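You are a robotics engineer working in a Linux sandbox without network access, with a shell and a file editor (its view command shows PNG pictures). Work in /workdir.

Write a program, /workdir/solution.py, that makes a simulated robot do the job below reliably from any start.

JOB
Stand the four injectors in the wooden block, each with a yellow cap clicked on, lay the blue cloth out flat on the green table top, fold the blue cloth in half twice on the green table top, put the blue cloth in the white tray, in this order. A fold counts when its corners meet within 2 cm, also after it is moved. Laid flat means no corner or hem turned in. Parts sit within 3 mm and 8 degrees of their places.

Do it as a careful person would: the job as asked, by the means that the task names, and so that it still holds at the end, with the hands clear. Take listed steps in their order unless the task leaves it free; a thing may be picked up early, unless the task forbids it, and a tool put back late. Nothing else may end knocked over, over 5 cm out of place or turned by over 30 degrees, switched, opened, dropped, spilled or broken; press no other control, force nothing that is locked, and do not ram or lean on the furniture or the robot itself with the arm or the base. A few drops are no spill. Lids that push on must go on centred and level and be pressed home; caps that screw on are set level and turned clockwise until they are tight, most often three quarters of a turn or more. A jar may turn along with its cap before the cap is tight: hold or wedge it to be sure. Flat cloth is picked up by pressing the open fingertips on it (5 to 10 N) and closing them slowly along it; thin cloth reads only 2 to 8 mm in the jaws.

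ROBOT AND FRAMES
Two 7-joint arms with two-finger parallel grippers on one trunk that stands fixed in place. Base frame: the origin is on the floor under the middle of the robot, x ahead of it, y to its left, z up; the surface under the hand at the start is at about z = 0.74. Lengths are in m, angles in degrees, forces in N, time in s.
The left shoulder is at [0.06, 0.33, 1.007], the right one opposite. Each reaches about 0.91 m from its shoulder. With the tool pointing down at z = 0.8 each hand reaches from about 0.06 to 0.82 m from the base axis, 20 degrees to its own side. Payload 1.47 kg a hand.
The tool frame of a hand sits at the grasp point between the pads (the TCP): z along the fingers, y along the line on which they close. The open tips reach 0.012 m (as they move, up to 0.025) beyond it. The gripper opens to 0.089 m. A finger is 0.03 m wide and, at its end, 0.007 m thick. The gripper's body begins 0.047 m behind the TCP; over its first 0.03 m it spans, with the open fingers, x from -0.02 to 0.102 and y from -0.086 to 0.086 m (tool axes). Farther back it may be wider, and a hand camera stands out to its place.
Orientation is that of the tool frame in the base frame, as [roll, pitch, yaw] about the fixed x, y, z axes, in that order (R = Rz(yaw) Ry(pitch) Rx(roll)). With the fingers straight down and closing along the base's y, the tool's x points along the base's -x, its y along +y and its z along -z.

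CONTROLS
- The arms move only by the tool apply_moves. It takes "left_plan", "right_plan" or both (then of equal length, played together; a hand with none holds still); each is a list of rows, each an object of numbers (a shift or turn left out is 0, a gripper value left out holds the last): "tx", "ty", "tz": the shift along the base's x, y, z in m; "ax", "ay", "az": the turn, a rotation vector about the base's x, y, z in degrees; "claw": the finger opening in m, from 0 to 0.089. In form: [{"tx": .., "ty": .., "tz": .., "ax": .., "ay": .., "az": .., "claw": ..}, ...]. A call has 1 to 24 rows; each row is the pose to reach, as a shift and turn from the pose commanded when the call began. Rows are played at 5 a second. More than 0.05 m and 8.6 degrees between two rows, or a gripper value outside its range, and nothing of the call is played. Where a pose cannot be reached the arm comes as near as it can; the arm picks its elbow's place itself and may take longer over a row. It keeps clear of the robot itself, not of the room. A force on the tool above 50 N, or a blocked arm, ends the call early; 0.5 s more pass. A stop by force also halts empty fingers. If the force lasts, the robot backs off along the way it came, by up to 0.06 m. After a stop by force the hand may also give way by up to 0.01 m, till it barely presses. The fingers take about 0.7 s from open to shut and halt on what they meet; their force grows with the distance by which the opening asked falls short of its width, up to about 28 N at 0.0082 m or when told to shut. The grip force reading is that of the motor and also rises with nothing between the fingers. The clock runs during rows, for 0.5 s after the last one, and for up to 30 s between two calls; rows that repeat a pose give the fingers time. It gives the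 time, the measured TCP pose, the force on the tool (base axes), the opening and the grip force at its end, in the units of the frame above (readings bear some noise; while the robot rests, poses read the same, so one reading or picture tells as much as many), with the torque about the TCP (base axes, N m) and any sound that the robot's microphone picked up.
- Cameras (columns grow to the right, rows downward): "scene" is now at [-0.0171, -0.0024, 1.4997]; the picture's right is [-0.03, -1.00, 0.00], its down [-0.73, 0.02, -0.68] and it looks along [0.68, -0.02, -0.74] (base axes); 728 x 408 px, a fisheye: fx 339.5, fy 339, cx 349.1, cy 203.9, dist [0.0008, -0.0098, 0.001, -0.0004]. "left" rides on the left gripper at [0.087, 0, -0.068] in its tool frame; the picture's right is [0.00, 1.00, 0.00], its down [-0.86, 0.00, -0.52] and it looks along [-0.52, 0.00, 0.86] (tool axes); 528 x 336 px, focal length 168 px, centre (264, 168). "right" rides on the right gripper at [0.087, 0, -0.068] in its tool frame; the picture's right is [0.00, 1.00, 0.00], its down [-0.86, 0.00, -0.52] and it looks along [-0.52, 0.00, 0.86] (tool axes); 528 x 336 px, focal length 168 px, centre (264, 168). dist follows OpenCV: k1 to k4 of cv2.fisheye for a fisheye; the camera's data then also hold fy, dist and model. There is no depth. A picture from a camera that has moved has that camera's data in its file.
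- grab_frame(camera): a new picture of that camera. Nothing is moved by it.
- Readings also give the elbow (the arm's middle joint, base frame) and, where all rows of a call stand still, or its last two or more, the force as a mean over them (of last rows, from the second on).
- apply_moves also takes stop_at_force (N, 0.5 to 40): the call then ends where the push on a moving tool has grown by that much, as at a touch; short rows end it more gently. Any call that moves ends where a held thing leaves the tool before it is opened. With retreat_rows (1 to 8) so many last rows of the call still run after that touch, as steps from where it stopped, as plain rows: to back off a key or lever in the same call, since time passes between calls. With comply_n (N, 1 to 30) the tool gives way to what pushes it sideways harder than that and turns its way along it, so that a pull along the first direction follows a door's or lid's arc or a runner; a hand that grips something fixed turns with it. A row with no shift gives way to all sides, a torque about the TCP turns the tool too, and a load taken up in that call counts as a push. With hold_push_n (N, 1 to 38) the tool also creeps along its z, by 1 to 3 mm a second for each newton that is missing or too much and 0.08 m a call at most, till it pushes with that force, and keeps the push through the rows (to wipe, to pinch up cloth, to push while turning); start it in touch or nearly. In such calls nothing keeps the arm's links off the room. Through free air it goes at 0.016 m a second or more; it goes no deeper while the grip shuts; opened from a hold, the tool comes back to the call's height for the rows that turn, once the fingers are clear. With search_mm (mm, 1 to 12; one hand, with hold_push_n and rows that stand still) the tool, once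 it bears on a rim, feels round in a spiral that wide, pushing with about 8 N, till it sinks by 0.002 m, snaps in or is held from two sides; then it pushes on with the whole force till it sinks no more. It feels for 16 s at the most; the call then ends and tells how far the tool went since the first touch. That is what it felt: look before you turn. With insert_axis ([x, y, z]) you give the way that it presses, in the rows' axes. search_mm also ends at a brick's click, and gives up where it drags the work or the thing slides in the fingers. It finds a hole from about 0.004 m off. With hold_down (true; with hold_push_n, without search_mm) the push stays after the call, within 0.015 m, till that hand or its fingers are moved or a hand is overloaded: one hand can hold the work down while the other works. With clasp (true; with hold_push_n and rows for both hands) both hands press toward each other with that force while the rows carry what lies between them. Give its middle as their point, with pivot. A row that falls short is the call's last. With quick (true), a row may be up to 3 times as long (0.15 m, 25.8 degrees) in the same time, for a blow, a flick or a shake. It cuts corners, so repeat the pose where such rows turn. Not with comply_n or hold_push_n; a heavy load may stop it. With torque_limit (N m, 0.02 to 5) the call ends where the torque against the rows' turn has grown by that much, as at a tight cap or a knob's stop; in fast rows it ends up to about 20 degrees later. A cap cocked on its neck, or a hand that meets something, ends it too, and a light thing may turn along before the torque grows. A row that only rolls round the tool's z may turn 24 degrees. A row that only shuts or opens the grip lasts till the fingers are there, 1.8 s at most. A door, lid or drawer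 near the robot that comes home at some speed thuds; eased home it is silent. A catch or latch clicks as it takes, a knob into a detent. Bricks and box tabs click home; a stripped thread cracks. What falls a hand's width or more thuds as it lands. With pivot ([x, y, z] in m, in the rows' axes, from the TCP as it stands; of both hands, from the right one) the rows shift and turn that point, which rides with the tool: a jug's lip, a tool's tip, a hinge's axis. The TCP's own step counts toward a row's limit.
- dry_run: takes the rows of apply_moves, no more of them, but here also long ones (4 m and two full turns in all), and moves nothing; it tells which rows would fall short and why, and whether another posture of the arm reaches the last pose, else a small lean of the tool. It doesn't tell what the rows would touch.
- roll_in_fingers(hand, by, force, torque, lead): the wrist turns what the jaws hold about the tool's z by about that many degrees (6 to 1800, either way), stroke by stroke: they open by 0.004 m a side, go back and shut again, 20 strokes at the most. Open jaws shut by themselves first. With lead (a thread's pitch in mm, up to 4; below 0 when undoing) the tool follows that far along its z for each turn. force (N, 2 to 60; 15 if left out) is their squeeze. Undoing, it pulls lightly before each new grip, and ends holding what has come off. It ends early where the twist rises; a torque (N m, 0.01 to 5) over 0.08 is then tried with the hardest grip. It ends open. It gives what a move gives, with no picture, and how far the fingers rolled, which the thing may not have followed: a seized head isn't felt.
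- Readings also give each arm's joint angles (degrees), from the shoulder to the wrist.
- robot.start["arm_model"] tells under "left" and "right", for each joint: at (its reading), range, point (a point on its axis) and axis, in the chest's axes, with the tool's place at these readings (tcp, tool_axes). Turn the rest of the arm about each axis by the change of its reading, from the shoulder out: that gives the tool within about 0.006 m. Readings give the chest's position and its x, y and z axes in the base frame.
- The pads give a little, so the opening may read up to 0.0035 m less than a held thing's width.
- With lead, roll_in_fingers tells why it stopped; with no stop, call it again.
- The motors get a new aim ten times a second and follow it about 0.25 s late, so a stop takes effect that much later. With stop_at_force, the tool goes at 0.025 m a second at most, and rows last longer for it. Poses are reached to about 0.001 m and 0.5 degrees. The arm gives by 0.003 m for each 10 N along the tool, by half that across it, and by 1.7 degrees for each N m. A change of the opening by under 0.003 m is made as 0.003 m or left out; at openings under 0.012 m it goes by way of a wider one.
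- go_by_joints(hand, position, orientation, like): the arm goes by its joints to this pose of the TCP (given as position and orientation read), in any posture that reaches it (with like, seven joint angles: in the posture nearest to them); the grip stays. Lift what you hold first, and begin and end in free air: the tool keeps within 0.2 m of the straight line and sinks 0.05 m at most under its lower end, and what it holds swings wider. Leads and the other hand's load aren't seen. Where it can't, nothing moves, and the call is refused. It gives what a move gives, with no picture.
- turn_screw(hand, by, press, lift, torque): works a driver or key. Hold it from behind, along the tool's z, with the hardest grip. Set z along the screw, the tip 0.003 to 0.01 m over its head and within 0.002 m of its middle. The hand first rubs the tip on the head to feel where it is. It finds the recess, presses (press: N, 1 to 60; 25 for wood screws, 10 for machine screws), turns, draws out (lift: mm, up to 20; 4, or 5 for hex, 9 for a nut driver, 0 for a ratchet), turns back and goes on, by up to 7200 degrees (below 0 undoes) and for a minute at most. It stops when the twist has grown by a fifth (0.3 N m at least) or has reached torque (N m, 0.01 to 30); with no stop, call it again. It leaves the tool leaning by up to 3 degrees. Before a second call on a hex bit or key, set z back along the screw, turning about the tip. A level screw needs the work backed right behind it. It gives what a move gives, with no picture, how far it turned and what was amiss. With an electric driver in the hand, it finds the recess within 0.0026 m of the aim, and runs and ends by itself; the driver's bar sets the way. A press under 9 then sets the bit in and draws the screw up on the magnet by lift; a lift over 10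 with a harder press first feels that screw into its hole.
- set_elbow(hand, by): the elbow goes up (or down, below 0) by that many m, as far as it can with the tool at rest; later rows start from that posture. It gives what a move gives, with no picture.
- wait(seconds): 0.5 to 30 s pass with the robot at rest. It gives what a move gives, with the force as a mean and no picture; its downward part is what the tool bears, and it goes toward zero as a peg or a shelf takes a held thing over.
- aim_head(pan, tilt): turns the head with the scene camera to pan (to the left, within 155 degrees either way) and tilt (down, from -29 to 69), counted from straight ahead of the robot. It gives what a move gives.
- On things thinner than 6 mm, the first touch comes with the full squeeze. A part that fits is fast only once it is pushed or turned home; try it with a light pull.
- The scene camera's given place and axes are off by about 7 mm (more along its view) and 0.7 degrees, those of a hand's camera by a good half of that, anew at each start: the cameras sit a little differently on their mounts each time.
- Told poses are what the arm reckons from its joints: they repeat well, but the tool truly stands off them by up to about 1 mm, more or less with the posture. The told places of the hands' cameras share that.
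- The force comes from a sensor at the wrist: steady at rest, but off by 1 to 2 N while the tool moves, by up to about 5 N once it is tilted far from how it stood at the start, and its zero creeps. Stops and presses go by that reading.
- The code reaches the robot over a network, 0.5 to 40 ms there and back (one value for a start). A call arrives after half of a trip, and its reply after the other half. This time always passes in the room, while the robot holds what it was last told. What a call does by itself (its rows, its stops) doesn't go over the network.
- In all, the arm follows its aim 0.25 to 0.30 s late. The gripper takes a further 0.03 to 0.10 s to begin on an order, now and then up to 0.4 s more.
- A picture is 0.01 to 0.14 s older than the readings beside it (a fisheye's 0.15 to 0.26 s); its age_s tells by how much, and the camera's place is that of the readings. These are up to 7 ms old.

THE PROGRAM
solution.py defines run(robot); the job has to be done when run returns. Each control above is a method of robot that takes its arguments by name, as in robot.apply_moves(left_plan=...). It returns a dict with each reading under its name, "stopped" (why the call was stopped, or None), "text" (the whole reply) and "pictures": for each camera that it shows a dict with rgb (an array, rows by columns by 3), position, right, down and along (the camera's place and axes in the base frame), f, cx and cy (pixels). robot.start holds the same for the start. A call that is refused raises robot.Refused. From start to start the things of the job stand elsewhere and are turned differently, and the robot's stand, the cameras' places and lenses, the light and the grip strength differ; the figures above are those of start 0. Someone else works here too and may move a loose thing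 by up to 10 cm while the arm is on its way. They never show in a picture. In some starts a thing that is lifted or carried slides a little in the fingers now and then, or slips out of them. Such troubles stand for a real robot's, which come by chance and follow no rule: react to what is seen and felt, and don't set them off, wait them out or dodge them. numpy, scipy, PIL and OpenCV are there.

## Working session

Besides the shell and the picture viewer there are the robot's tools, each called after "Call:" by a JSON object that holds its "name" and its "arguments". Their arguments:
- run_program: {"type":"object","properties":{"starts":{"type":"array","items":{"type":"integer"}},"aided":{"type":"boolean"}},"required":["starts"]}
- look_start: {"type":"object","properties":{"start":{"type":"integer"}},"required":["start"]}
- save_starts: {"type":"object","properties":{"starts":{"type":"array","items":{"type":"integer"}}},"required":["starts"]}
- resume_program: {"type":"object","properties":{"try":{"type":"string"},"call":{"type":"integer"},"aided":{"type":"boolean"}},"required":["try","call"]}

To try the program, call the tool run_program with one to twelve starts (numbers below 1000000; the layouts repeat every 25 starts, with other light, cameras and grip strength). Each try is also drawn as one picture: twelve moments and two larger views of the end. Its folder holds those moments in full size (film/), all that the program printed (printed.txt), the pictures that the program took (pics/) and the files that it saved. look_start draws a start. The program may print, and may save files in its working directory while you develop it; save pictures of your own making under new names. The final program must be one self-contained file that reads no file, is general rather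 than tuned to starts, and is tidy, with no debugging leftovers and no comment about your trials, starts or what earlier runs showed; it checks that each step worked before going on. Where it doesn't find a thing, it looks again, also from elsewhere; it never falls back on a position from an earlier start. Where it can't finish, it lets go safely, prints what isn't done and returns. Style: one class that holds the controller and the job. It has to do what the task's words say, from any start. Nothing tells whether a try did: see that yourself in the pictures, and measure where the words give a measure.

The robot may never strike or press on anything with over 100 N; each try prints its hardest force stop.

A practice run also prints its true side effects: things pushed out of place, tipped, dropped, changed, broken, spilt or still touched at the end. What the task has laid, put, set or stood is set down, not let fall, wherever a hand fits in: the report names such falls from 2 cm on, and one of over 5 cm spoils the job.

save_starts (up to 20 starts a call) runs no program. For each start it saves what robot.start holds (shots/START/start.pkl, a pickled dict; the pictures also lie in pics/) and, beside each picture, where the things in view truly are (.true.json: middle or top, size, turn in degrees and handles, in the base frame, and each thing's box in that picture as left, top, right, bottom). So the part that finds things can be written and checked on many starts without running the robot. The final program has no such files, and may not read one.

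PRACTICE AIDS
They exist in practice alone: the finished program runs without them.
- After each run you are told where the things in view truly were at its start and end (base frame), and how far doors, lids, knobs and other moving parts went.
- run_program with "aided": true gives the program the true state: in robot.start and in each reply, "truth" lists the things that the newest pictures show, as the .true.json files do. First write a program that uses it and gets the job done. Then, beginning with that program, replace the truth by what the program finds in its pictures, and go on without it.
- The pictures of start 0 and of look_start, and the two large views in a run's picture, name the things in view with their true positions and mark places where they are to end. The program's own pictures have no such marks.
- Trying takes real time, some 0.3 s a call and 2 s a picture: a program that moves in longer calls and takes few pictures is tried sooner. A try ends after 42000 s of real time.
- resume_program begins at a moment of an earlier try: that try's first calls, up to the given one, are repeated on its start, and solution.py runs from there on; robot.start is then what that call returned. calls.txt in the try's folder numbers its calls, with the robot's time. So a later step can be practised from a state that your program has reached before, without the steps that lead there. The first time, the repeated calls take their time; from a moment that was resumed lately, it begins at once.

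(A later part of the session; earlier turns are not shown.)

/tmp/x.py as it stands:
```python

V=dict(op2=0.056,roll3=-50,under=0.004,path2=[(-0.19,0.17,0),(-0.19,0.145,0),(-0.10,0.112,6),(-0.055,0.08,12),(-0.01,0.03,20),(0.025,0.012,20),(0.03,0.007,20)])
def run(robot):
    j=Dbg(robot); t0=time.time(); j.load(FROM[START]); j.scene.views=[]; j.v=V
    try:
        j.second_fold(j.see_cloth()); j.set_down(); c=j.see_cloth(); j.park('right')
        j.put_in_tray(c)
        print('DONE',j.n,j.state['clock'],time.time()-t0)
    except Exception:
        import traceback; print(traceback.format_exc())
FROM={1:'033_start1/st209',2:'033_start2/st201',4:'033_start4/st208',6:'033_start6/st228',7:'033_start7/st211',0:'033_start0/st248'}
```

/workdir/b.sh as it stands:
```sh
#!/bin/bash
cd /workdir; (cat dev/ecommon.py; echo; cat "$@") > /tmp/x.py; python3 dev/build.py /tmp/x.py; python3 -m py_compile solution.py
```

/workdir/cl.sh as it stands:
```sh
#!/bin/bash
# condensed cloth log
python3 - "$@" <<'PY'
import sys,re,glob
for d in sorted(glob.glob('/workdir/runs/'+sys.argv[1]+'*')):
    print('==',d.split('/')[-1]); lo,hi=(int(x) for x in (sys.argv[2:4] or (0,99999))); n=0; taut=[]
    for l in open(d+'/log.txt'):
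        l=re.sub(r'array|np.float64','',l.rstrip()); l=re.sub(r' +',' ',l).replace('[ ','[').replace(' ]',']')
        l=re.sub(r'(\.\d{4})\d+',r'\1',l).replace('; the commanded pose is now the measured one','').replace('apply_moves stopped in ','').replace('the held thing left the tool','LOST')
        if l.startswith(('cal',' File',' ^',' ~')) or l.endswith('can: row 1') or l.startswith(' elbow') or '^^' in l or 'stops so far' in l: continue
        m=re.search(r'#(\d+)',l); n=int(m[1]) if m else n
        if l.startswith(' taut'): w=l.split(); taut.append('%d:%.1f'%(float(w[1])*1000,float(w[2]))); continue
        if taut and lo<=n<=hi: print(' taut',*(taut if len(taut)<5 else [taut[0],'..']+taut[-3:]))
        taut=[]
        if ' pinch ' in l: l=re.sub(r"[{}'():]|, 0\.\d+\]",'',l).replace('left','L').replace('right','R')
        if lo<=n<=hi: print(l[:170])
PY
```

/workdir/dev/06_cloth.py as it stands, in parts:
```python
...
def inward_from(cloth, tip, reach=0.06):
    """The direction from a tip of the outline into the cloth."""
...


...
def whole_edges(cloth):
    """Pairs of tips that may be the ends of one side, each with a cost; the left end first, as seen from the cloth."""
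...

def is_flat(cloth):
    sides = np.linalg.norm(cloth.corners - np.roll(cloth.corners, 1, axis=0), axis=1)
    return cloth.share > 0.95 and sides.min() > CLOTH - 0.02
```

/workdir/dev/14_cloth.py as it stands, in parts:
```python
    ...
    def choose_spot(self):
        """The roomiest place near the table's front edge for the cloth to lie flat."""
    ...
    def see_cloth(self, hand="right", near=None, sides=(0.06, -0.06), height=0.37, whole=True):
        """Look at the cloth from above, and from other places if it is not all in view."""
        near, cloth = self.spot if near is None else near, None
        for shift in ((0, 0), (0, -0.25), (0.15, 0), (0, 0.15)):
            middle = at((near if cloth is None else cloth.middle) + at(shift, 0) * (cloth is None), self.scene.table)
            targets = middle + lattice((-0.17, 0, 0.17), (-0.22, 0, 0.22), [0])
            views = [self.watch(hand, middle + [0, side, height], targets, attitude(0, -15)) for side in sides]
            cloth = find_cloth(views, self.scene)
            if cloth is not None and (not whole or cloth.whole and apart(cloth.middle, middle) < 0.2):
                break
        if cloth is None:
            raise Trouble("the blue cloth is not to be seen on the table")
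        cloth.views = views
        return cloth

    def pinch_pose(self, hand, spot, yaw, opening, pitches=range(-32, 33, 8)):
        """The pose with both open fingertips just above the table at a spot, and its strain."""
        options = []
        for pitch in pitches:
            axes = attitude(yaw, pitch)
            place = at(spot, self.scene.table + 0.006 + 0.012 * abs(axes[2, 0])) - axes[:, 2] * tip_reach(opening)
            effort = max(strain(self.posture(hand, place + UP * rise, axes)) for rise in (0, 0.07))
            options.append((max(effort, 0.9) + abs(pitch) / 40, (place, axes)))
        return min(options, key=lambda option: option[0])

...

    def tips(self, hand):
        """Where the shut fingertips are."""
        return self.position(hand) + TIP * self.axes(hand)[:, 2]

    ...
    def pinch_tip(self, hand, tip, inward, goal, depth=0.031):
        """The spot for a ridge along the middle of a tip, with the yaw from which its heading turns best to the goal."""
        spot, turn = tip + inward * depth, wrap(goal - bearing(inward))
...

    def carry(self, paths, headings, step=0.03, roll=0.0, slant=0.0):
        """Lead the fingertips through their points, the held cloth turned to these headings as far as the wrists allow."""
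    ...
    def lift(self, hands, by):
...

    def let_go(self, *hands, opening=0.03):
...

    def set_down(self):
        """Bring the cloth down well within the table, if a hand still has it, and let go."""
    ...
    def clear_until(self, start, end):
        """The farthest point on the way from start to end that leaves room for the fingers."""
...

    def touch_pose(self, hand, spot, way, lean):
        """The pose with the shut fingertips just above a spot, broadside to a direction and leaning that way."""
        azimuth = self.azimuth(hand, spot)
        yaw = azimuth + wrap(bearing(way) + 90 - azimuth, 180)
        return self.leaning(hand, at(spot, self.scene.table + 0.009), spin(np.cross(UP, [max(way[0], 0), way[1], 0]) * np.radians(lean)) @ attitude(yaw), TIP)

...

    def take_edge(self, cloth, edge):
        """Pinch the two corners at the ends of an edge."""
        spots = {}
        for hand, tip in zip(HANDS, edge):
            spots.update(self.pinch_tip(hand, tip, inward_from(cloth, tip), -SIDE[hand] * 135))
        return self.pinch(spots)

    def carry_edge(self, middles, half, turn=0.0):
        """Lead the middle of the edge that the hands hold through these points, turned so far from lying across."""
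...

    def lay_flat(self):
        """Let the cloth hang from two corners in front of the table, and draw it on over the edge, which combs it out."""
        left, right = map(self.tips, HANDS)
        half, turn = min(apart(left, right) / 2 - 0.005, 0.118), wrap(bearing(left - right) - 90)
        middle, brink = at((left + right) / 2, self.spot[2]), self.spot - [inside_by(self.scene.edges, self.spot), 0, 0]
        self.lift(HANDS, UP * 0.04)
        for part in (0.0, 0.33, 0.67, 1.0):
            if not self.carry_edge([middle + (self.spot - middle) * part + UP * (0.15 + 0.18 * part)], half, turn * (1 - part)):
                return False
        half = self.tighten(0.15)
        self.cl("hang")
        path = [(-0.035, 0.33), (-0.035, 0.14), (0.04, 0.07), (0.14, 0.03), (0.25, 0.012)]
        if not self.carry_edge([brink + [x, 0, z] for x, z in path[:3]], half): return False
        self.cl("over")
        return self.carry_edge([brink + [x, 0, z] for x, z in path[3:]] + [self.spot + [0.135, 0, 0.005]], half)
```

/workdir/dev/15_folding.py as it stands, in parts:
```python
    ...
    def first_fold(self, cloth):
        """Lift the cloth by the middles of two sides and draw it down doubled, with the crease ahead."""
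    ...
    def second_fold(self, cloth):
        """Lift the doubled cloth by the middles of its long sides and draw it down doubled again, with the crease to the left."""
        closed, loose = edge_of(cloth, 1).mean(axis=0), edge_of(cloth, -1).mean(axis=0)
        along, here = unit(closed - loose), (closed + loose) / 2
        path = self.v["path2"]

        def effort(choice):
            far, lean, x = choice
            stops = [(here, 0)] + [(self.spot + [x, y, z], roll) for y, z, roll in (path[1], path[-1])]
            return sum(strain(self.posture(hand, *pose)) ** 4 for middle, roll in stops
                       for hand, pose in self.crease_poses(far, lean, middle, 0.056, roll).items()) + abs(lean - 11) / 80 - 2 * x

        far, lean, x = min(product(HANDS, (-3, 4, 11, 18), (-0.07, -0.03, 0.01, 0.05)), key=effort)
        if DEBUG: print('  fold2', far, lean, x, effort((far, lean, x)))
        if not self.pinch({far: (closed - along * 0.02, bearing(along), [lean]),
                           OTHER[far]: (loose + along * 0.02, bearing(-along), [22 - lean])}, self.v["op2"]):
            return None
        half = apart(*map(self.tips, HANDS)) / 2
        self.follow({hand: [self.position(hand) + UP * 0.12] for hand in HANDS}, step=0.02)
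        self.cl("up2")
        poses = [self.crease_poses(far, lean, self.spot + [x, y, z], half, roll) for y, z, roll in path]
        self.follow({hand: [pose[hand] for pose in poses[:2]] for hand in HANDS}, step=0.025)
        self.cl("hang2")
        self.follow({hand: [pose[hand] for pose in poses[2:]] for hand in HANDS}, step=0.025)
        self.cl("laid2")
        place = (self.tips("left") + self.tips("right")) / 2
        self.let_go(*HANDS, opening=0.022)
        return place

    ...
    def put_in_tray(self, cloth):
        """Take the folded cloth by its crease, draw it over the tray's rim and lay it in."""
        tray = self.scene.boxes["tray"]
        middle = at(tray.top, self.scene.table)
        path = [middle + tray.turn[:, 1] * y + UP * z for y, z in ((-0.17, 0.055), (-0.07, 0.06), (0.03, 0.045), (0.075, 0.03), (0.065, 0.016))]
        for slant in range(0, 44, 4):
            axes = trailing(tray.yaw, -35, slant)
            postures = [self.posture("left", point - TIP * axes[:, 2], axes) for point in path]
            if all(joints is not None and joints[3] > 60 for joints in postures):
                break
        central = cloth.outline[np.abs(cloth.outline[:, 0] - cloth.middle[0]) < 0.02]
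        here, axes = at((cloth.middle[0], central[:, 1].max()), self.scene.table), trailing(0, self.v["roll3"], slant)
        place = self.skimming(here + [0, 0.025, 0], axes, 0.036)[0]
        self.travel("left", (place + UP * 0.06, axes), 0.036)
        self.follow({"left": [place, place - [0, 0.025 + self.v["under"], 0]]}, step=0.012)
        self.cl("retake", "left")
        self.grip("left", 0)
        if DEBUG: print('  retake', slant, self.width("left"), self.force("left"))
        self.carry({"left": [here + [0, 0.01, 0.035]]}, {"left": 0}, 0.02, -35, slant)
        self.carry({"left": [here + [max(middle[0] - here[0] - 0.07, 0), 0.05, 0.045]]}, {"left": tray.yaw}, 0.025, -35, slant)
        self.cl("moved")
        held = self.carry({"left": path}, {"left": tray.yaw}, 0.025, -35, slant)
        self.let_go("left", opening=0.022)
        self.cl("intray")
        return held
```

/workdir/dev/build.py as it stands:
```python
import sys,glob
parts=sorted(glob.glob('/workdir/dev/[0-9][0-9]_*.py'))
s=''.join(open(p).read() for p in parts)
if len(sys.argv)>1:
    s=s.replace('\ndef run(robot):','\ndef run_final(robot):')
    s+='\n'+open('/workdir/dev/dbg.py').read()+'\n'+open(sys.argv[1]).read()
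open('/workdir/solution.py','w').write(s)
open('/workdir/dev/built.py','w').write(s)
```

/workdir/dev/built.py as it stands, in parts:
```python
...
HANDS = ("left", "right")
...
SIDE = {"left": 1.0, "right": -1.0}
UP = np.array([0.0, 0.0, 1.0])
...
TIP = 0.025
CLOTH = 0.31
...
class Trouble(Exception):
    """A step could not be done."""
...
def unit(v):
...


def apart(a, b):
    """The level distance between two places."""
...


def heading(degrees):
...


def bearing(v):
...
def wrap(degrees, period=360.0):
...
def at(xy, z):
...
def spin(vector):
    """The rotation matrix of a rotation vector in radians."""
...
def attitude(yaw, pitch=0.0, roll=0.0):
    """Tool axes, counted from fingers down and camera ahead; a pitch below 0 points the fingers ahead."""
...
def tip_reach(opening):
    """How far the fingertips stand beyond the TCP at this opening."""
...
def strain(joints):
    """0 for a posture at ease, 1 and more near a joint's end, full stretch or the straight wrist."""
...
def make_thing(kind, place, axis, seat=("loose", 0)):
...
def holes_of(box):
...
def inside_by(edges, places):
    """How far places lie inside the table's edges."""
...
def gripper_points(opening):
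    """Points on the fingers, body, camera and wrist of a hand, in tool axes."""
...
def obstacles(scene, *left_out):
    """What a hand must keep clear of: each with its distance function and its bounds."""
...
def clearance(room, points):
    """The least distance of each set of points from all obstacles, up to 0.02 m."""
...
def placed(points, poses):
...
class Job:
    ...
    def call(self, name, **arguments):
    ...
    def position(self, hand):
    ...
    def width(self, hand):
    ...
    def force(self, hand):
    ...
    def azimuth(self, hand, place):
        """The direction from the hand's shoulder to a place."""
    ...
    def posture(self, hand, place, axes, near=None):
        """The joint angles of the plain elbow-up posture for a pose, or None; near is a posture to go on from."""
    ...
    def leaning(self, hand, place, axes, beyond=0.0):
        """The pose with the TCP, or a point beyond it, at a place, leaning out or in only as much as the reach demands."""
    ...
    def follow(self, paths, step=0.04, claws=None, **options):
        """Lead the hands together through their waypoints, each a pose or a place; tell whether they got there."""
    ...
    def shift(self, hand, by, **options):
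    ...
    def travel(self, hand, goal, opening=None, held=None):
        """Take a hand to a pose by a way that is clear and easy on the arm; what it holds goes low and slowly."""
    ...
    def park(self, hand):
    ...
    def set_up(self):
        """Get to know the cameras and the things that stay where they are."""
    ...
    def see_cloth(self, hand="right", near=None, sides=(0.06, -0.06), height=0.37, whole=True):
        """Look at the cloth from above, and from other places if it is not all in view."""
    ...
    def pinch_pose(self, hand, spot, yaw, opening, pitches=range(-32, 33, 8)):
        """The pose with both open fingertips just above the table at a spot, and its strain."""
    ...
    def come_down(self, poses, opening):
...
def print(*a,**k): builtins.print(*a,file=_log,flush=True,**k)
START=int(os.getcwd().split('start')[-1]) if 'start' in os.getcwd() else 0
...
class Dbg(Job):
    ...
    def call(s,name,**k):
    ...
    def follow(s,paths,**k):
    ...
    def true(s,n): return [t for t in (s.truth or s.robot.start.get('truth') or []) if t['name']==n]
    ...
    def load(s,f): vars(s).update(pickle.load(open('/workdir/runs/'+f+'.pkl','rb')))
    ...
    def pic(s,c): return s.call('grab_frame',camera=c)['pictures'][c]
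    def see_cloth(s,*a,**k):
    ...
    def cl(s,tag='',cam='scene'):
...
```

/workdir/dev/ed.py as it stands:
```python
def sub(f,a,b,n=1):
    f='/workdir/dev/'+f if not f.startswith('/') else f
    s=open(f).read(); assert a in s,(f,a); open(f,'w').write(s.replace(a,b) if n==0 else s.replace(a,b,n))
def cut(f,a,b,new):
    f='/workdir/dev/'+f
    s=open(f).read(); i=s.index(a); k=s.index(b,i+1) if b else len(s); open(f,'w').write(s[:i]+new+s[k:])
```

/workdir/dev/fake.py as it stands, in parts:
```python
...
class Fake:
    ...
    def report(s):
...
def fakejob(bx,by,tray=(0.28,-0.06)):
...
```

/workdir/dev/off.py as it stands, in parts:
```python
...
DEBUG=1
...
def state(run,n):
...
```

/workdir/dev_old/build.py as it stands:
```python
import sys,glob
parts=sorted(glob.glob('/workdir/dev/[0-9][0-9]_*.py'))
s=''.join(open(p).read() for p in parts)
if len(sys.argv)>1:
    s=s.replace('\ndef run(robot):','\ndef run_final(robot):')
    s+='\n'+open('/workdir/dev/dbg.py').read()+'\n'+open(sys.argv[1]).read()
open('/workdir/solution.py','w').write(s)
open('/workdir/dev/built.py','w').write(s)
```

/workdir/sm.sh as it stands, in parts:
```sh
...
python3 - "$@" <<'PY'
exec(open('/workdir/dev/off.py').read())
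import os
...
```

View /workdir/pics/m.png

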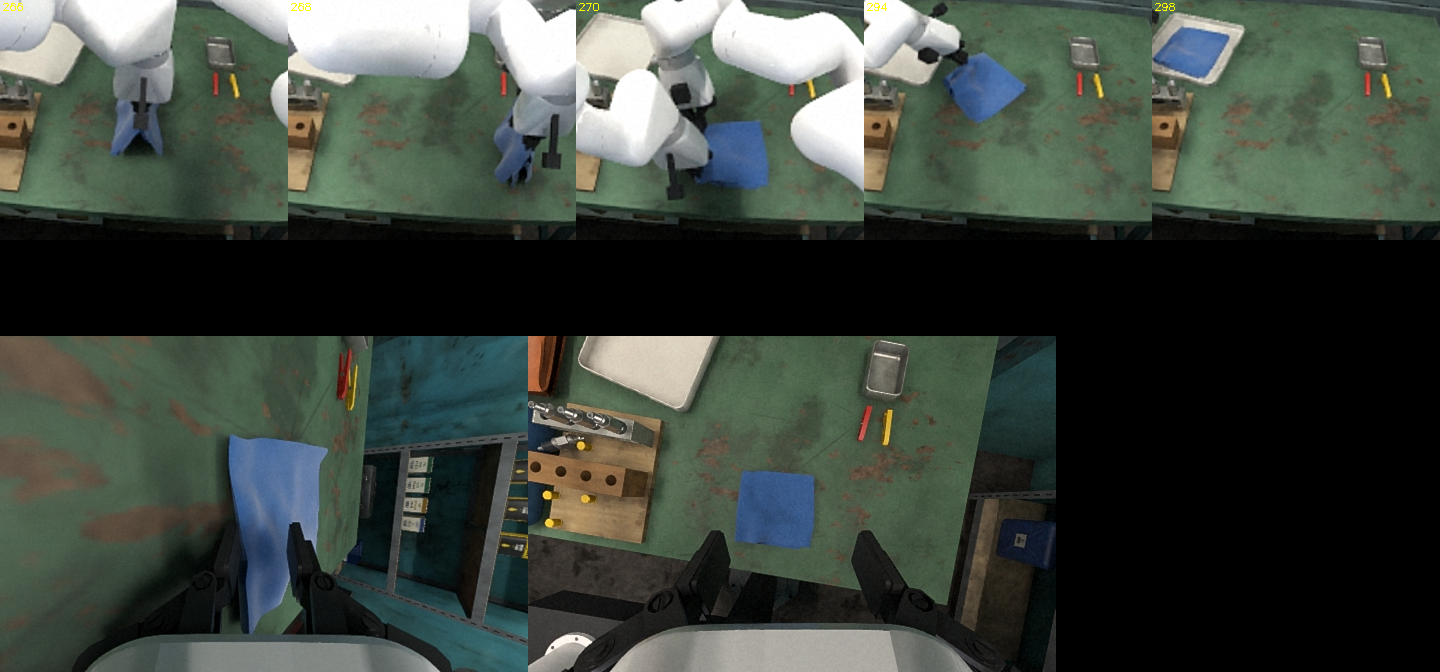

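```bash
cd /workdir && cat > dev/e19.py <<'E'
def corners(j):
    j.pic('scene'); return np.array(j.true('blue cloth')[0]['own_corners'])
def trial(j,h,x,y,lean,op,F,rate=0.007):
    pose=j.pinch_pose(h,j.spot+[x,y,0],0,op,[-lean])[1]
    j.come_down({h:pose},op); a=corners(j)
    j.call("apply_moves", **{h + "_plan": [{}] * 3}, hold_push_n=F); z=j.position(h)[2]-pose[0][2]
    rows = [{"claw": float(w), "tx": 0.0002 * (-1) ** i} for i, w in enumerate([*np.arange(op - rate, 0.0125, -rate), 0, 0, 0, 0])]
    j.call("apply_moves", **{h + "_plan": rows}, hold_push_n=F); w=j.width(h); b=corners(j); f=j.force(h)
    rows = [{"claw": float(w), "tx": 0.0002 * (-1) ** i} for i, w in enumerate([*np.arange(0.014,op,0.006), op,op,op])]
    j.call("apply_moves", **{h + "_plan": rows}, hold_push_n=F); c=corners(j)
    print(h[0],x,y,'lean',lean,'op',op,'F',F,'z %.4f'%z,'w',w,f[2],'dy',((b-a)[:,1]*1000).round(),'rest',((c-a)[:,1]*1000).round())
    j.shift(h,UP*0.04)
def run(robot):
    j=Dbg(robot); t0=time.time(); j.load(FROM[START]); j.scene.views=[]
    try:
        for y,lean,op,F in T: trial(j,'right',-0.019,y,lean,op,F)
        j.see_cloth()
        print('DONE',j.n,j.state['clock'],time.time()-t0)
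    except Exception:
        import traceback; print(traceback.format_exc())
T=[(0,4,0.056,12),(-0.047,4,0.056,7),(0.047,16,0.056,7),(-0.093,16,0.044,12),(0.093,4,0.044,12),(0.024,4,0.044,7),(-0.024,4,0.044,18),(0.07,4,0.07,7)]
FROM={1:'033_start1/st209',2:'033_start2/st201',4:'033_start4/st208',6:'033_start6/st228',7:'033_start7/st211',0:'033_start0/st248'}
E
./b.sh dev/e19.py
```

```text
(no output)
```

Call:
{"name": "resume_program", "arguments": {"try": "033_start7", "call": 211, "aided": true}}

```text
start 7: the program ran to its end; ended at 557 s after 78 calls; force stops 0; side effects: none; picture: runs/036_start7/film.png
truly, at the start (base frame, m): tested injector middle [0.526, 0.408, 0.764], turned 25.0 degrees; tested injector middle [0.57, 0.348, 0.802], turned -90.0 degrees; tested injector middle [0.57, 0.302, 0.802], turned -90.0 degrees; tested injector middle [0.57, 0.256, 0.802], turned -90.0 degrees; yellow dust cap middle [0.361, 0.404, 0.759], turned 56.0 degrees; yellow dust cap middle [0.417, 0.417, 0.759], turned -14.0 degrees; yellow dust cap middle [0.423, 0.34, 0.759], turned 6.0 degrees; yellow dust cap middle [0.529, 0.365, 0.759], turned -113.0 degrees; blue cloth middle [0.448, -0.348, 0.76], its own corners [[0.546, -0.312, 0.741], [0.493, -0.415, 0.741], [0.369, -0.354, 0.741], [0.491, -0.298, 0.786]], 24% lying open; green table top top [0.67, 0.14, 0.74], turned -90.0 degrees; cloth tray top [0.778, 0.266, 0.744], turned -104.0 degrees; carrying block middle [0.472, 0.325, 0.777], turned -90.0 degrees; injector board middle [0.48, 0.325, 0.77], turned -90.0 degrees; orange t-shirt middle [0.463, 0.606, 0.783], its own corners (two of the hem, then the upper outer ends) [[0.344, 0.606, 0.749], [0.502, 0.622, 0.745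], [0.364, 0.49, 0.756], [0.385, 0.687, 0.749]], the middle of its top edge [0.591, 0.534, 0.746], 14% lying open; laundry tray middle [0.47, 0.598, 0.762], turned -90.0 degrees
truly, at the end (base frame, m): tested injector middle [0.526, 0.408, 0.764], turned 25.0 degrees; tested injector middle [0.57, 0.348, 0.802], turned -90.0 degrees; tested injector middle [0.57, 0.302, 0.802], turned -90.0 degrees; tested injector middle [0.57, 0.256, 0.802], turned -90.0 degrees; yellow dust cap middle [0.361, 0.404, 0.759], turned 56.0 degrees; yellow dust cap middle [0.417, 0.417, 0.759], turned -14.0 degrees; yellow dust cap middle [0.423, 0.34, 0.759], turned 6.0 degrees; yellow dust cap middle [0.529, 0.365, 0.759], turned -113.0 degrees; blue cloth middle [0.515, -0.004, 0.744], its own corners [[0.434, 0.132, 0.741], [0.432, -0.135, 0.741], [0.431, -0.133, 0.742], [0.443, 0.13, 0.743]], 47% lying open; green table top top [0.67, 0.14, 0.74], turned -90.0 degrees; cloth tray top [0.778, 0.266, 0.744], turned -104.0 degrees; carrying block middle [0.472, 0.325, 0.777], turned -90.0 degrees; orange t-shirt middle [0.463, 0.606, 0.783], its own corners (two of the hem, then the upper outer ends) [[0.344, 0.606, 0.749], [0.502, 0.622, 0.745], [0.364, 0.49, 0.756], [0.385, 0.687, 0.749]], the middle of its top edge [0.591, 0.534, 0.746], 14% lying open; red peg middle [0.685, -0.205, 0.746], turned -4.0 degrees; injector board middle [0.48, 0.325, 0.77], turned -90.0 degrees; laundry tray middle [0.47, 0.598, 0.762], turned -90.0 degrees
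```

```bash
cd /workdir; ./cl.sh 036
```

```text
== 036_start7
r -0.019 0 lean 4 op 0.056 F 12 z -0.0039 w 0.0047 11.3 dy [-25. 31. 36. -26.] rest [-8. 11. 14. -9.]
 #9 STOP row 3 (right hand): LOST
r -0.019 -0.047 lean 4 op 0.056 F 7 z -0.0031 w 0.0124 6.1 dy [-6. 24. 28. -8.] rest [-6. -2. 1. -7.]
r -0.019 0.047 lean 16 op 0.056 F 7 z -0.0033 w 0.0121 6.3 dy [-22. 6. 4. -23.] rest [-1. 6. 4. -1.]
r -0.019 -0.093 lean 16 op 0.044 F 12 z -0.0035 w 0.0031 12.4 dy [2. 20. 17. 1.] rest [1. 9. 5. 1.]
r -0.019 0.093 lean 4 op 0.044 F 12 z -0.0034 w 0.0059 12.7 dy [-8. -2. -1. -5.] rest [6. -2. -1. 9.]
r -0.019 0.024 lean 4 op 0.044 F 7 z -0.0032 w 0.0025 5.5 dy [-6. 12. 13. -8.] rest [2. 13. 13. 0.]
r -0.019 -0.024 lean 4 op 0.044 F 18 z -0.0038 w 0.004 18.6 dy [-2. 27. 27. -3.] rest [-1. 17. 17. -3.]
r -0.019 0.07 lean 4 op 0.07 F 7 z -0.0037 w 0.0068 7.1 dy [-41. -6. -7. -35.] rest [-4. -6. -6. -1.]
#78 556s CLOTH 0.474 0.47 0.76 (-62,147,1) (-64,-120,1) (-65,-118,2) (-53,145,3)
DONE 78 556.5 461.0182
```

```bash
cd /workdir && cat dev/05_planning.py; grep -n "def \|^[A-Z_]* =" dev/02_pictures.py dev/04_finding.py
```

```text
# ---------------------------------------------------------------------- room for the hand

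def lattice(xs, ys, zs):
    return np.array(list(product(xs, ys, zs)), float)


@lru_cache(maxsize=None)
def gripper_points(opening):
    """Points on the fingers, body, camera and wrist of a hand, in tool axes."""
    profile = [(0, 7, 15), (4, 7, 15), (8, 7, 15), (13, 12, 15), (21, 12, 15), (29, 12, 15), (38, 13, 15),
               (45, 17, 14), (52, 26, 10), (58, 35, 9), (65, 45, 9), (80, 38, 9)]
    fingers = [(part * wide, side * (opening / 2 + out), tip_reach(opening) - back)
               for back, thick, wide in np.array(profile) / 1000 for side in (1, -1) for out in (0, thick)
               for part in (-1, -0.5, 0, 0.5, 1)]
    ring = np.array([heading(angle) for angle in range(0, 360, 18)])
    square = ring / np.abs(ring).max(axis=1, keepdims=True)
    return np.vstack([fingers, lattice(np.linspace(-0.024, 0.026, 5), np.linspace(-0.051, 0.051, 9), [-0.047]),
                      *[square * [wide, 0.052, 0] - UP * back for wide, back in ((0.029, 0.065), (0.032, 0.085), (0.037, 0.12))],
                      *[ring * wide - UP * back for wide, back in ((0.05, 0.16), (0.05, 0.21), (0.065, 0.26), (0.065, 0.31))],
                      lattice([-0.06, -0.045], [-0.02, 0, 0.02], [-0.072, -0.093, -0.115]),
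                      lattice([0.068, 0.083, 0.098], np.linspace(-0.022, 0.022, 4), [-0.058, -0.09]),
                      lattice([0.112], [-0.022, 0, 0.022], [-0.08])])


def obstacles(scene, *left_out):
    """What a hand must keep clear of: each with its distance function and its bounds."""
    boxes = {name: box for name, box in scene.boxes.items() if not any(box is other for other in left_out)}
    solid = [box for name, box in boxes.items() if name not in ("rack", "board")] + scene.heaps
    solid += rack_parts(boxes["rack"]) if "rack" in boxes else []
    if "board" in boxes:
        solid.append(make_box(boxes["board"].top - UP * 0.001, boxes["board"].yaw, SIZES["board"]))
    if "basket" in boxes:
        basket = boxes["basket"]
        solid += [make_box(basket.top + UP * high, basket.yaw, 2 * basket.half + [-2 * inset, -2 * inset, high])
                  for high, inset in ((0.045, 0.035), (0.11, 0.08))]
    things = [thing for thing in scene.things if not any(thing is other for other in left_out)]
    parts = [(box_distance, box, np.abs(box.turn) @ box.half) for box in solid]
    parts += [(thing_distance, thing, np.abs(thing.axis) * PROFILES[thing.kind].max() + 0.012) for thing in things]
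    return Record(floor=scene.table - 0.001, parts=parts,
                  ceiling=max((shape.place[2] + bounds[2] for _, shape, bounds in parts), default=scene.table))


def clearance(room, points):
    """The least distance of each set of points from all obstacles, up to 0.02 m."""
    flat = points.reshape(-1, 3)
    least = np.minimum(flat[:, 2] - room.floor, 0.02)
    low_down = np.flatnonzero(flat[:, 2] < room.ceiling + 0.02)
    x, y, z = np.ascontiguousarray(flat[low_down].T)
    for distance, shape, bounds in room.parts:
        near = low_down[(z < shape.place[2] + bounds[2] + 0.02) & (np.abs(x - shape.place[0]) < bounds[0] + 0.02)
                        & (np.abs(y - shape.place[1]) < bounds[1] + 0.02)]
        if len(near):
            least[near] = np.minimum(least[near], distance(shape, flat[near]))
    return least.reshape(points.shape[:-1]).min(axis=-1)


def placed(points, poses):
    return np.array([place + points @ axes.T for place, axes in poses])


def hold_attitudes():
    """Tool axes in a thing's frame, by turn about its axis: closing across it at each lean, then along it both ways."""
    across = [spin(np.radians([0, lean, 0])) @ DOWN for lean in range(-180, 180, 10)]
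    along = [spin(np.radians([0, 94, 0])) @ spin(UP * np.radians(quarter)) for quarter in (90, -90)]
    return np.array([[spin(UP * np.radians(turn)) @ axes for axes in across + along] for turn in range(0, 360, 15)])


def holds(kind):
    """Ways to have a thing between the pads: across or endwise, where along it, how far aside, how deep, how wide."""
    asides = (0, 0.005, -0.005, 0.01, -0.01)
    if kind == "cap":
        spots = [(endwise, 0.0, aside, 0.014 if endwise else 0.017, 0.3 * endwise + abs(aside) * 25) for endwise in (0, 1) for aside in asides]
        spots += [(0, 0.0, side * aside, 0.017, cost) for side in (1, -1) for aside, cost in ((0.012, 1.2), (0.0135, 2.0))]
        ways = product(spots, ((0.004, 0), (0.002, 0.1), (0.0005, 0.3)), ((0.012, 0), (0.006, 0.3)))
    else:
        across = [(0, along, 0, wide, cost) for along, wide, cost in
                  ((0.019, 0.025, 0), (0.012, 0.025, 0.05), (0.026, 0.025, 0.4), (0, 0.025, 0.3), (-0.02, 0.019, 0.5),
                   (0.033, 0.025, 1.5), (-0.029, 0.019, 1.5), (0.038, 0.025, 2.5), (-0.036, 0.019, 2.5))]
        ways = [*product(across, ((0.009, 0), (0.006, 0.15), (0.003, 0.5)), ((0.014, 0), (0.007, 0.3))),
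                *product([(1, 0.0075, aside, 0.075, 0.9 + abs(aside) * 40) for aside in asides], [(-0.001, 0)], [(0.012, 0)])]
    return [Record(endwise=endwise, along=along, local=np.array([aside, 0, tip_reach(wide) - depth]), width=wide,
                   opening=round(wide + spare, 4), cost=one + two + three)
            for (endwise, along, aside, wide, one), (depth, two), (spare, three) in ways]


def hold_pose(thing, axes, hold):
    return thing.place + thing.axis * hold.along - axes @ hold.local, axes


def hold_costs(room, thing, axes, ways, least):
    """What each way of holding costs for want of room, with the hand there and on its way out."""
    endwise, slanted = abs(axes[:, 1] @ thing.axis) > 0.5, abs(axes[:, 2] @ thing.axis) > 0.3
    free = np.array([hold.endwise == endwise and not (slanted and hold.along < -0.01) for hold in ways]) * 0.02
    turned = {opening: gripper_points(opening) @ axes.T for opening in {hold.opening for hold in ways}}
    bodies = np.array([hold_pose(thing, axes, hold)[0] + turned[hold.opening] for hold in ways])
    for back, rise in ((0, 0), (0.008, 0), (0.02, 0), (0.04, 0), (0.04, 0.015), (0.04, 0.03)):
        open_ways = free > least
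        if open_ways.any():
            free[open_ways] = np.minimum(free[open_ways], clearance(room, bodies[open_ways] + (UP * rise - axes[:, 2] * back)))
    return np.where(free > least, 1 - np.minimum(free / 0.005, 1), np.inf)


def attitude_costs(axes, azimuth):
    """A first guess at how awkward tool axes are: tilted, rolled or twisted far from the arm's direction."""
    tilt = np.degrees(np.arccos(np.clip(-axes[..., 2, 2], -1, 1)))
    ahead = axes[..., 0] + np.cross(axes[..., 1], -UP)
    twist = np.abs(wrap(np.degrees(np.arctan2(ahead[..., 1], ahead[..., 0])) - azimuth))
    cost = 0.5 * (tilt / 45) ** 2 + 1.5 * np.abs(axes[..., 2, 1]) + twist / 900 + np.maximum(twist - 115, 0) / 60
    return np.where((tilt < 63) & (twist < 165), cost, np.inf)

dev/02_pictures.py:5:def gripper_mask():
dev/02_pictures.py:13:def make_view(picture, error, gain=1.0):
dev/02_pictures.py:22:def project(view, points):
dev/02_pictures.py:27:def rays(view, pixels):
dev/02_pictures.py:32:def on_level(view, pixels, z):
dev/02_pictures.py:38:def sample(image, pixels):
dev/02_pictures.py:46:def level_grid(middle, half, step):
dev/02_pictures.py:52:def from_above(view, grid):
dev/02_pictures.py:58:def tints(rgb):
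dev/02_pictures.py:64:def is_green(rgb):
dev/02_pictures.py:69:def table_matches(views, middle):
dev/02_pictures.py:96:def mount_error(pictures, middle):
dev/02_pictures.py:105:        def misfit(trial):
dev/04_finding.py:4:def ramp(value, low, high):
dev/04_finding.py:8:def enclosed(mask):
dev/04_finding.py:12:def read_colours(view):
dev/04_finding.py:29:def evidence(views, colour, places):
dev/04_finding.py:39:def box_pattern(name, places):
dev/04_finding.py:50:def fit_edges(views, name, box):
dev/04_finding.py:62:    def moved(change):
dev/04_finding.py:65:    def dullness(change, reach):
dev/04_finding.py:85:def find_box(views, name, middle, reach, turns=range(-90, 90, 4)):
dev/04_finding.py:102:def table_edges(views, middle):
dev/04_finding.py:115:def inside_by(edges, places):
dev/04_finding.py:120:def prepare(view, scene):
dev/04_finding.py:134:def window(view, thing, margin):
dev/04_finding.py:145:def claim(views, thing):
dev/04_finding.py:153:def fit_outline(views, thing, vary, count):
dev/04_finding.py:167:    def drawn(change):
dev/04_finding.py:182:def freely(thing, change):
dev/04_finding.py:187:def on_its_level(thing, change):
dev/04_finding.py:191:def best_guess(views, scene, origin, direction):
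dev/04_finding.py:221:def supports(scene, place):
dev/04_finding.py:228:def fit_injector(views, scene, guess):
dev/04_finding.py:246:def fit_cap(views, scene, spots):
dev/04_finding.py:269:def find_loose(views, scene, kind, wanted):
dev/04_finding.py:299:def clutter(views, hole):
```

```bash
cd /workdir && cp dev/14_cloth.py dev/old14c.txt && python3 - <<'E'
exec(open('dev/ed.py').read())
cut('14_cloth.py','    def pinch_pose(','    def tips(','''    def awkwardness(self, hand, poses, opening):
        """The arm's worst strain at some poses, and much more where the hand lacks room there."""
        room = Record(**dict(vars(obstacles(self.scene)), floor=0.0))
        gap = clearance(room, placed(gripper_points(opening), poses)).min()
        return max(0.9, *(strain(self.posture(hand, *pose)) for pose in poses)) + 500 * max(0.01 - gap, 0)

    def pinch_pose(self, hand, spot, yaw, opening, pitches=range(-32, 25, 8)):
        """How awkward it is to have both open fingertips just above the table at a spot, and the best pose for it."""
        options = []
        for pitch in pitches:
            axes = attitude(yaw, pitch)
            place = at(spot, self.scene.table + 0.006 + 0.012 * abs(axes[2, 0])) - axes[:, 2] * tip_reach(opening)
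            options.append((self.awkwardness(hand, [(place, axes), (place + UP * 0.07, axes)], opening) + abs(pitch) / 40, (place, axes)))
        return min(options, key=lambda option: option[0])

    def come_down(self, poses, opening):
        for hand in sorted(poses, key=lambda hand: apart(self.position(hand), self.spot)):
            self.travel(hand, self.leaning(hand, poses[hand][0] + UP * 0.07, poses[hand][1]), opening)
        self.follow({hand: [pose] for hand, pose in poses.items()}, step=0.02)

    def pinch(self, spots, opening=0.046, force=9, least=0.0018):
        """Press the open fingertips on the cloth and close them along it; spots gives each hand its place and yaw."""
        hands = list(spots)
        for wider, aside in ((0, 0), (0.007, 0.003), (0.014, -0.003)):
            options = {hand: self.pinch_pose(hand, spot + heading(yaw + 90) * aside, yaw, opening + wider, *pitches)
                       for hand, (spot, yaw, *pitches) in spots.items() if hand in hands}
            if max(cost for cost, _ in options.values()) > 4:
                return False
            self.come_down({hand: pose for hand, (_, pose) in options.items()}, opening + wider)
            self.call("apply_moves", **{hand + "_plan": [{}] * 3 for hand in hands}, hold_push_n=force)
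            openings = [*np.arange(opening + wider - 0.007, 0.0125, -0.007), 0, 0, 0, 0]
            rows = [{"claw": float(width), "tx": 0.0002 * (-1) ** index} for index, width in enumerate(openings)]
            self.call("apply_moves", **{hand + "_plan": rows for hand in hands}, hold_push_n=force)
            self.follow({hand: [self.position(hand) + UP * 0.012] for hand in hands}, step=0.01)
            if DEBUG: print('  #%d pinch' % self.n, {hand: ((self.tips(hand) - self.spot).round(3), round(spots[hand][1]), self.width(hand)) for hand in hands})
            hands = [hand for hand in hands if not least < self.width(hand) < 0.0095]
            if not hands:
                return True
            self.let_go(*hands)
        return False

''')
cut('14_cloth.py','    def touch_pose(','    def take_edge(','''    def stroke_poses(self, hand, start, end, way, lean):
        """The poses with the shut fingertips just above the ends of a stroke, broadside to a direction and leaning that way."""
        options = []
        for shorter, side, tilt in product((0, 0.02, 0.04, 0.06), (90, -90), (lean, lean - 15, lean - 30)):
            axes = spin(np.cross(UP, [max(way[0], 0), way[1], 0]) * np.radians(tilt)) @ attitude(bearing(way) + side)
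            poses = [self.leaning(hand, at(spot, self.scene.table + 0.009), axes, TIP) for spot in (start - way * shorter, end)]
            twist = abs(wrap(bearing(way) + side - self.azimuth(hand, start)))
            options.append((self.awkwardness(hand, poses, 0.0) + 40 * shorter + (lean - tilt) / 40 + twist / 400, poses))
        return min(options, key=lambda option: option[0])[1]

    def drag(self, strokes, force=7):
        """Press the shut fingertips on the cloth and draw them along; strokes gives each hand its start and end."""
        middle, poses = np.mean([start for start, _ in strokes.values()], axis=0), {}
        for hand, (start, end) in strokes.items():
            way, lean = (start - middle, 12) if len(strokes) > 1 else (end - start, 0)
            poses[hand] = self.stroke_poses(hand, start, self.clear_until(start, end), unit(at(way, 0)), lean)
        self.come_down({hand: first for hand, (first, _) in poses.items()}, 0.0)
        self.call("apply_moves", **{hand + "_plan": [{}] * 3 for hand in poses}, hold_push_n=force)
        self.follow({hand: [(last[0] + UP * (self.position(hand) - first[0]), last[1])] for hand, (first, last) in poses.items()},
                    step=0.015, hold_push_n=force)
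        if DEBUG: print('  #%d drag' % self.n, *[(hand[0], ((strokes[hand][0] - self.spot)[:2] * 1000).round(), ((self.tips(hand) - self.spot) * 1000).round(), self.force(hand).round()) for hand in strokes])
        self.lift(strokes, UP * 0.07)

    def rim_spot(self, cloth, way):
        """A place on the table just within the cloth's rim, as far out in a direction as there is one."""
        outline = cloth.outline[inside_by(self.scene.edges, cloth.outline) > 0]
        offsets = outline - cloth.middle
        rim = outline[np.argmax(offsets @ way - 0.3 * np.abs(offsets @ np.cross(UP, way)))]
        return rim + inward_from(cloth, rim) * 0.02

    def fetch(self, cloth):
        """Drag the cloth by its rim across its spot."""
        way = unit(at(self.spot + [0.04, 0, 0] - cloth.middle, 0))
        self.drag({"right": (self.rim_spot(cloth, heading(bearing(way) + 20)), self.spot + [0.04, 0, 0] + way * 0.09)})

    def pull_out(self, cloth, direction):
        """Draw two opposite places of the cloth's rim apart, toward where they belong when it lies flat."""
        ways = {hand: heading(direction) * SIDE[hand] for hand in HANDS}
        self.drag({hand: (self.rim_spot(cloth, way), self.spot + way * (CLOTH / 2 - 0.012) / np.abs(way).max()) for hand, way in ways.items()})

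''')
cut('14_cloth.py','        self.cl("hang")',None,'''        path = [(-0.035, 0.33), (-0.035, 0.14), (0.04, 0.07), (0.14, 0.03), (0.25, 0.012)]
        return self.carry_edge([brink + [x, 0, z] for x, z in path] + [self.spot + [0.135, 0, 0.005]], half)

    def shake_out(self, cloth):
        """Let the cloth hang from one corner, so that its folds fall open, and draw it on to the table again."""
        tip = min(cloth.corners, key=lambda corner: corner[0] + corner[1])
        if self.pinch(self.pinch_tip("right", tip, inward_from(cloth, tip), 90), 0.04, 5):
            path = [(0, -0.08, 0.2), (0, 0.08, 0.46), (0, 0.08, 0.4), (0.02, -0.05, 0.15), (0.03, -0.2, 0.02)]
            self.carry({"right": [self.spot + point for point in path]}, {"right": 90})

    def spread_cloth(self, folded):
        """Pull the cloth out, comb it over the table's edge and square it up, until it lies flat at its spot."""
        squares, pulls, combs, diagonal = 0, 0, 0, 0
        targets = self.spot + np.array([heading(angle) for angle in (-135, -45, 45, 135)]) * CLOTH / np.sqrt(2)
        for step in range(40):
            cloth = self.see_cloth()
            misses = np.linalg.norm(cloth.corners - targets, axis=1)
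            edge = next((edge for edge in whole_edges(cloth) if abs(edge.turn) < 105), None)
            if DEBUG: print('  flat %.4f' % unflatness(cloth), (misses * 1000).round(), edge and (round(edge.cost, 1), round(edge.turn)))
            if unflatness(cloth) < 0.006 + 0.001 * squares + 0.002 * combs and misses.max() < 0.025:
                return cloth
            if apart(cloth.middle, self.spot) > 0.14:
                self.fetch(cloth)
            elif folded or pulls > 7:
                self.shake_out(cloth)
                folded, pulls = False, 0
            elif cloth.share > 0.85 and misses.max() < 0.08 and squares < 4:
                diagonal = 1 - diagonal if squares else np.argmax(misses[:2] + misses[2:])
                self.pull_out(cloth, 45 + 90 * diagonal)
                squares += 1
            elif edge and (pulls >= 4 or cloth.share > 0.7) and edge.cost < 2.2 + 0.1 * pulls ** 2:
                if self.take_edge(cloth, edge.ends):
                    self.lay_flat()
                squares, pulls, combs, folded = 0, 0, combs + 1, False
            else:
                self.pull_out(cloth, (25, 160, 70, 115)[step % 4])
                pulls += 1
            self.set_down()
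        raise Trouble("the blue cloth does not come to lie flat")
''')
cut('06_cloth.py','def is_flat',None,'''def unflatness(cloth):
    """How far the outline falls short of the whole square: at its corners, in its size, or on average along two sides."""
    sizes = np.linalg.norm(cloth.frame[:2] - cloth.frame[1:3], axis=1)
    missing = sizes.prod() - cloth.share * CLOTH ** 2
    return max(np.linalg.norm(cloth.corners - cloth.frame, axis=1).max(), CLOTH + 0.003 - sizes.min(), missing / (2 * CLOTH))


def misfold(cloth, size):
    """How far the sides of the outline differ from those of a cloth folded to this depth and width."""
    sides = [np.linalg.norm(corners - np.roll(corners, -1, axis=0), axis=1).reshape(2, 2) for corners in (cloth.corners, cloth.frame)]
    return np.abs(np.vstack(sides) - size - 0.003).max()
''')
sub('14_cloth.py','''        for shift in ((0, 0), (0, -0.25), (0.15, 0), (0, 0.15)):''','''        for shift in ((0, 0), (0, -0.25), (0.15, 0), (0, 0.15)):''')
sub('15_folding.py','''self.v["op2"]):''','''self.v["op2"], 12, 0.003):''')
sub('15_folding.py','''        self.follow({hand: [self.position(hand) + UP * 0.12] for hand in HANDS}, step=0.02)
        self.cl("up2")
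''','''        self.follow({hand: [self.position(hand) + UP * 0.15] for hand in HANDS}, step=0.02)
''')
sub('15_folding.py','''        self.cl("moved")
''','')
sub('15_folding.py','''        self.cl("laid2")
''','')
sub('15_folding.py','''        self.cl("intray")
''','')
E
cat > dev/e20.py <<'E'
def variant(i):
    r=(0,12)[i%2]
    return dict(op2=(0.05,0.058)[i//2%2],roll3=-48,under=0.01,path2=[(-0.2,0.165,0),(-0.2,0.15,0),(-0.10,0.114,0),(-0.055,0.08,r/2),(-0.01,0.03,r),(0.025,0.012,r),(0.03,0.007,r)])
def run(robot):
    j=Dbg(robot); j.limit=560; t0=time.time(); j.v=variant(START)
    try:
        j.set_up(); j.scene.heaps=[]; j.park('left'); j.choose_spot()
        j.scene.things=[make_thing('injector',h+UP*0.005,UP,(n,i)) for n in ('block','rack') for i,h in enumerate(holes_of(j.scene.boxes[n]))]
        c=j.spread_cloth(False)
        j.first_fold(c); j.set_down(); c=j.see_cloth(); print('mis1',misfold(c,(CLOTH/2,CLOTH)))
        j.second_fold(c); j.set_down(); c=j.see_cloth(); print('mis2',misfold(c,(CLOTH/2,CLOTH/2))); j.park('right')
        j.put_in_tray(c); t=j.scene.boxes['tray']; c=j.see_cloth('left',t.top,(0,),0.25,False); o=(c.outline-t.top)@t.turn; print('tray',o.min(0)[:2],o.max(0)[:2])
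        print('DONE',j.n,j.state['clock'],time.time()-t0)
    except Exception:
        import traceback; print(traceback.format_exc())
E
./b.sh dev/e20.py
cat > /tmp/r.py <<'E'
exec(open('dev/off.py').read()); exec(open('dev/fake.py').read())
exec(open('dev/e20.py').read().split('def run')[0])
h=.155
sq=[(-h,-h),(h,-h),(h,h),(-h,h)]
for bx,by in ((.38,.275),(.58,.225),(.58,.425),(.48,.325)):
    print(bx,by); j,f=fakejob(bx,by); j.v=variant(1); j.cl=lambda *a:0; j.taken=np.array([[5,5,0.]]); j.spot=np.array([bx+.015,by-.335,.74]); t0=time.time()
    j.park('left')
    j.queue=[[(-.15,-.36),(0,-.37),(.02,-.24),(-.14,-.22)],[(-.14,-.19),(.06,-.19),(.18,.05),(-.07,.07),(-.03,-.05)],[(-.15,0),(0.06,-.19),(.25,.03),(.03,.225)],[(-.11,-.18),(.165,-.14),(.16,.15),(-.14,.13)],np.array(sq)*1.01,[(-.095,-h),(.06,-h),(.06,h),(-.095,h)],[(-.1,-.11),(.055,-.11),(.055,.045),(-.1,.045)]]
    f.tag='flat'; c=j.spread_cloth(False); f.tag='f1'; j.first_fold(c); j.set_down(); c=j.see_cloth(); print(misfold(c,(h,2*h)))
    f.tag='f2'; j.second_fold(c); j.set_down(); c=j.see_cloth(); j.park('right'); f.tag='tray'; j.put_in_tray(c); f.tag='shake'; j.park('left'); j.shake_out(c); j.set_down(); f.report(); print(time.time()-t0)
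E
python3 /tmp/r.py 2>&1 | grep -v "taut\|drag\|pinch" | cut -c1-200
```

```text
0.38 0.275
  flat 0.1718 [202. 265. 418. 374.] (np.float64(7.6), 83)
  flat 0.0744 [ 37. 102. 111. 123.] (np.float64(4.4), -27)
  flat 0.0189 [154. 102. 156. 197.] (np.float64(1.3), 49)
  flat 0.0283 [54. 21.  8. 32.] (np.float64(0.7), 94)
  flat 0.0030 [4. 4. 4. 4.] (np.float64(0.5), -90)
0.004993506561955738
  fold2 right 18 0.05 1.9053358924462578
  retake 0 0.0025 [0. 0. 0.]
    7s
   flat 170s J4l=161 J6l=16.5 clr=0.000343 J4r=163
   f1 41s
   f2 71s gap=0.0349
   tray 19s
   shake 27s J4r=161
5.520725250244141
0.58 0.225
  flat 0.1718 [202. 265. 418. 374.] (np.float64(7.6), 83)
  flat 0.0744 [ 37. 102. 111. 123.] (np.float64(4.4), -27)
  flat 0.0189 [154. 102. 156. 197.] (np.float64(1.3), 49)
  flat 0.0283 [54. 21.  8. 32.] (np.float64(0.7), 94)
   UNREACH flat left [ 0.76  -0.002  0.842] (-40,-8,20)
  flat 0.0030 [4. 4. 4. 4.] (np.float64(0.5), -90)
0.004993506561955738
  fold2 right -3 -0.07 4.954067673138949
  retake 40 0.0025 [0. 0. 0.]
    7s
   flat 161s clr=-0.000183
   f1 41s
   f2 71s gap=0.0293
   tray 20s J6l=-2.53 J5l=189 clr=-0.0217
   shake 28s
5.95227313041687
0.58 0.425
  flat 0.1718 [202. 265. 418. 374.] (np.float64(7.6), 83)
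  flat 0.0744 [ 37. 102. 111. 123.] (np.float64(4.4), -27)
  flat 0.0189 [154. 102. 156. 197.] (np.float64(1.3), 49)
  flat 0.0283 [54. 21.  8. 32.] (np.float64(0.7), 94)
  flat 0.0030 [4. 4. 4. 4.] (np.float64(0.5), -90)
0.004993506561955738
  fold2 left -3 -0.07 1.3073099577829006
  retake 40 0.0025 [0. 0. 0.]
    7s
   flat 117s clr=0.00742 J6r=15.8
   f1 44s
   f2 71s gap=0.0162
   tray 21s J6l=19.1 J5l=147 clr=0.000165
   shake 28s
5.678057909011841
0.48 0.325
  flat 0.1718 [202. 265. 418. 374.] (np.float64(7.6), 83)
  flat 0.0744 [ 37. 102. 111. 123.] (np.float64(4.4), -27)
  flat 0.0189 [154. 102. 156. 197.] (np.float64(1.3), 49)
  flat 0.0283 [54. 21.  8. 32.] (np.float64(0.7), 94)
  flat 0.0030 [4. 4. 4. 4.] (np.float64(0.5), -90)
0.004993506561955738
  fold2 right 18 -0.03 2.011243437071606
  retake 8 0.0025 [0. 0. 0.]
    7s
   flat 160s J6l=20.5 clr=0.000343 J6r=19.9
   f1 41s
   f2 72s gap=0.0349
   tray 18s
   shake 27s
4.542981386184692
```

```bash
cd /workdir && cat > /tmp/a.py <<'E'
exec(open('dev/off.py').read())
L={}
for s in range(15):
    T={}
    for f in glob.glob('shots/%d/pics/*.true.json'%s):
        d=json.load(open(f)); d=d if isinstance(d,list) else d.get('things',d)
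        for t in d: T[t['name']]=t
    if not T: continue
    b=T['injector board']; t=T.get('white tray') or T['cloth tray']; c=t.get('centre',t.get('top'))
    st=pickle.load(open('shots/%d/start.pkl'%s,'rb'))
    L[s]=(b['centre'][0],b['centre'][1],c[0],c[1],wrap(t.get('turn',t.get('yaw',0)),90))
    print(s,L[s],round(np.hypot(c[0]-.06,c[1]-.33),3),st['chest position'])
pickle.dump(L,open('data/layouts.pkl','wb'))
E
python3 /tmp/a.py
```

```text
0 (0.43, 0.425, 0.719, 0.362, -7.0) 0.66 [-0.0, 0.0002, 1.0069]
1 (0.48, 0.275, 0.74, 0.275, 0.0) 0.682 [-0.0001, -0.0001, 1.007]
2 (0.43, 0.325, 0.728, 0.294, -13.0) 0.669 [0.0001, -0.0, 1.007]
3 (0.43, 0.275, 0.695, 0.215, -2.0) 0.645 [0.0001, -0.0001, 1.007]
4 (0.58, 0.375, 0.84, 0.375, 0.0) 0.781 [-0.0002, -0.0002, 1.0069]
5 (0.48, 0.275, 0.754, 0.264, -5.0) 0.697 [0.0001, 0.0, 1.0068]
6 (0.38, 0.275, 0.658, 0.263, 2.0) 0.602 [-0.0, 0.0001, 1.0069]
7 (0.48, 0.325, 0.778, 0.266, -14.0) 0.721 [-0.0, -0.0001, 1.0069]Traceback (most recent call last):
  File "/tmp/a.py", line 9, in <module>
    b=T['injector board']; t=T.get('white tray') or T['cloth tray']; c=t.get('centre',t.get('top'))
      ~^^^^^^^^^^^^^^^^^^
KeyError: 'injector board'
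```

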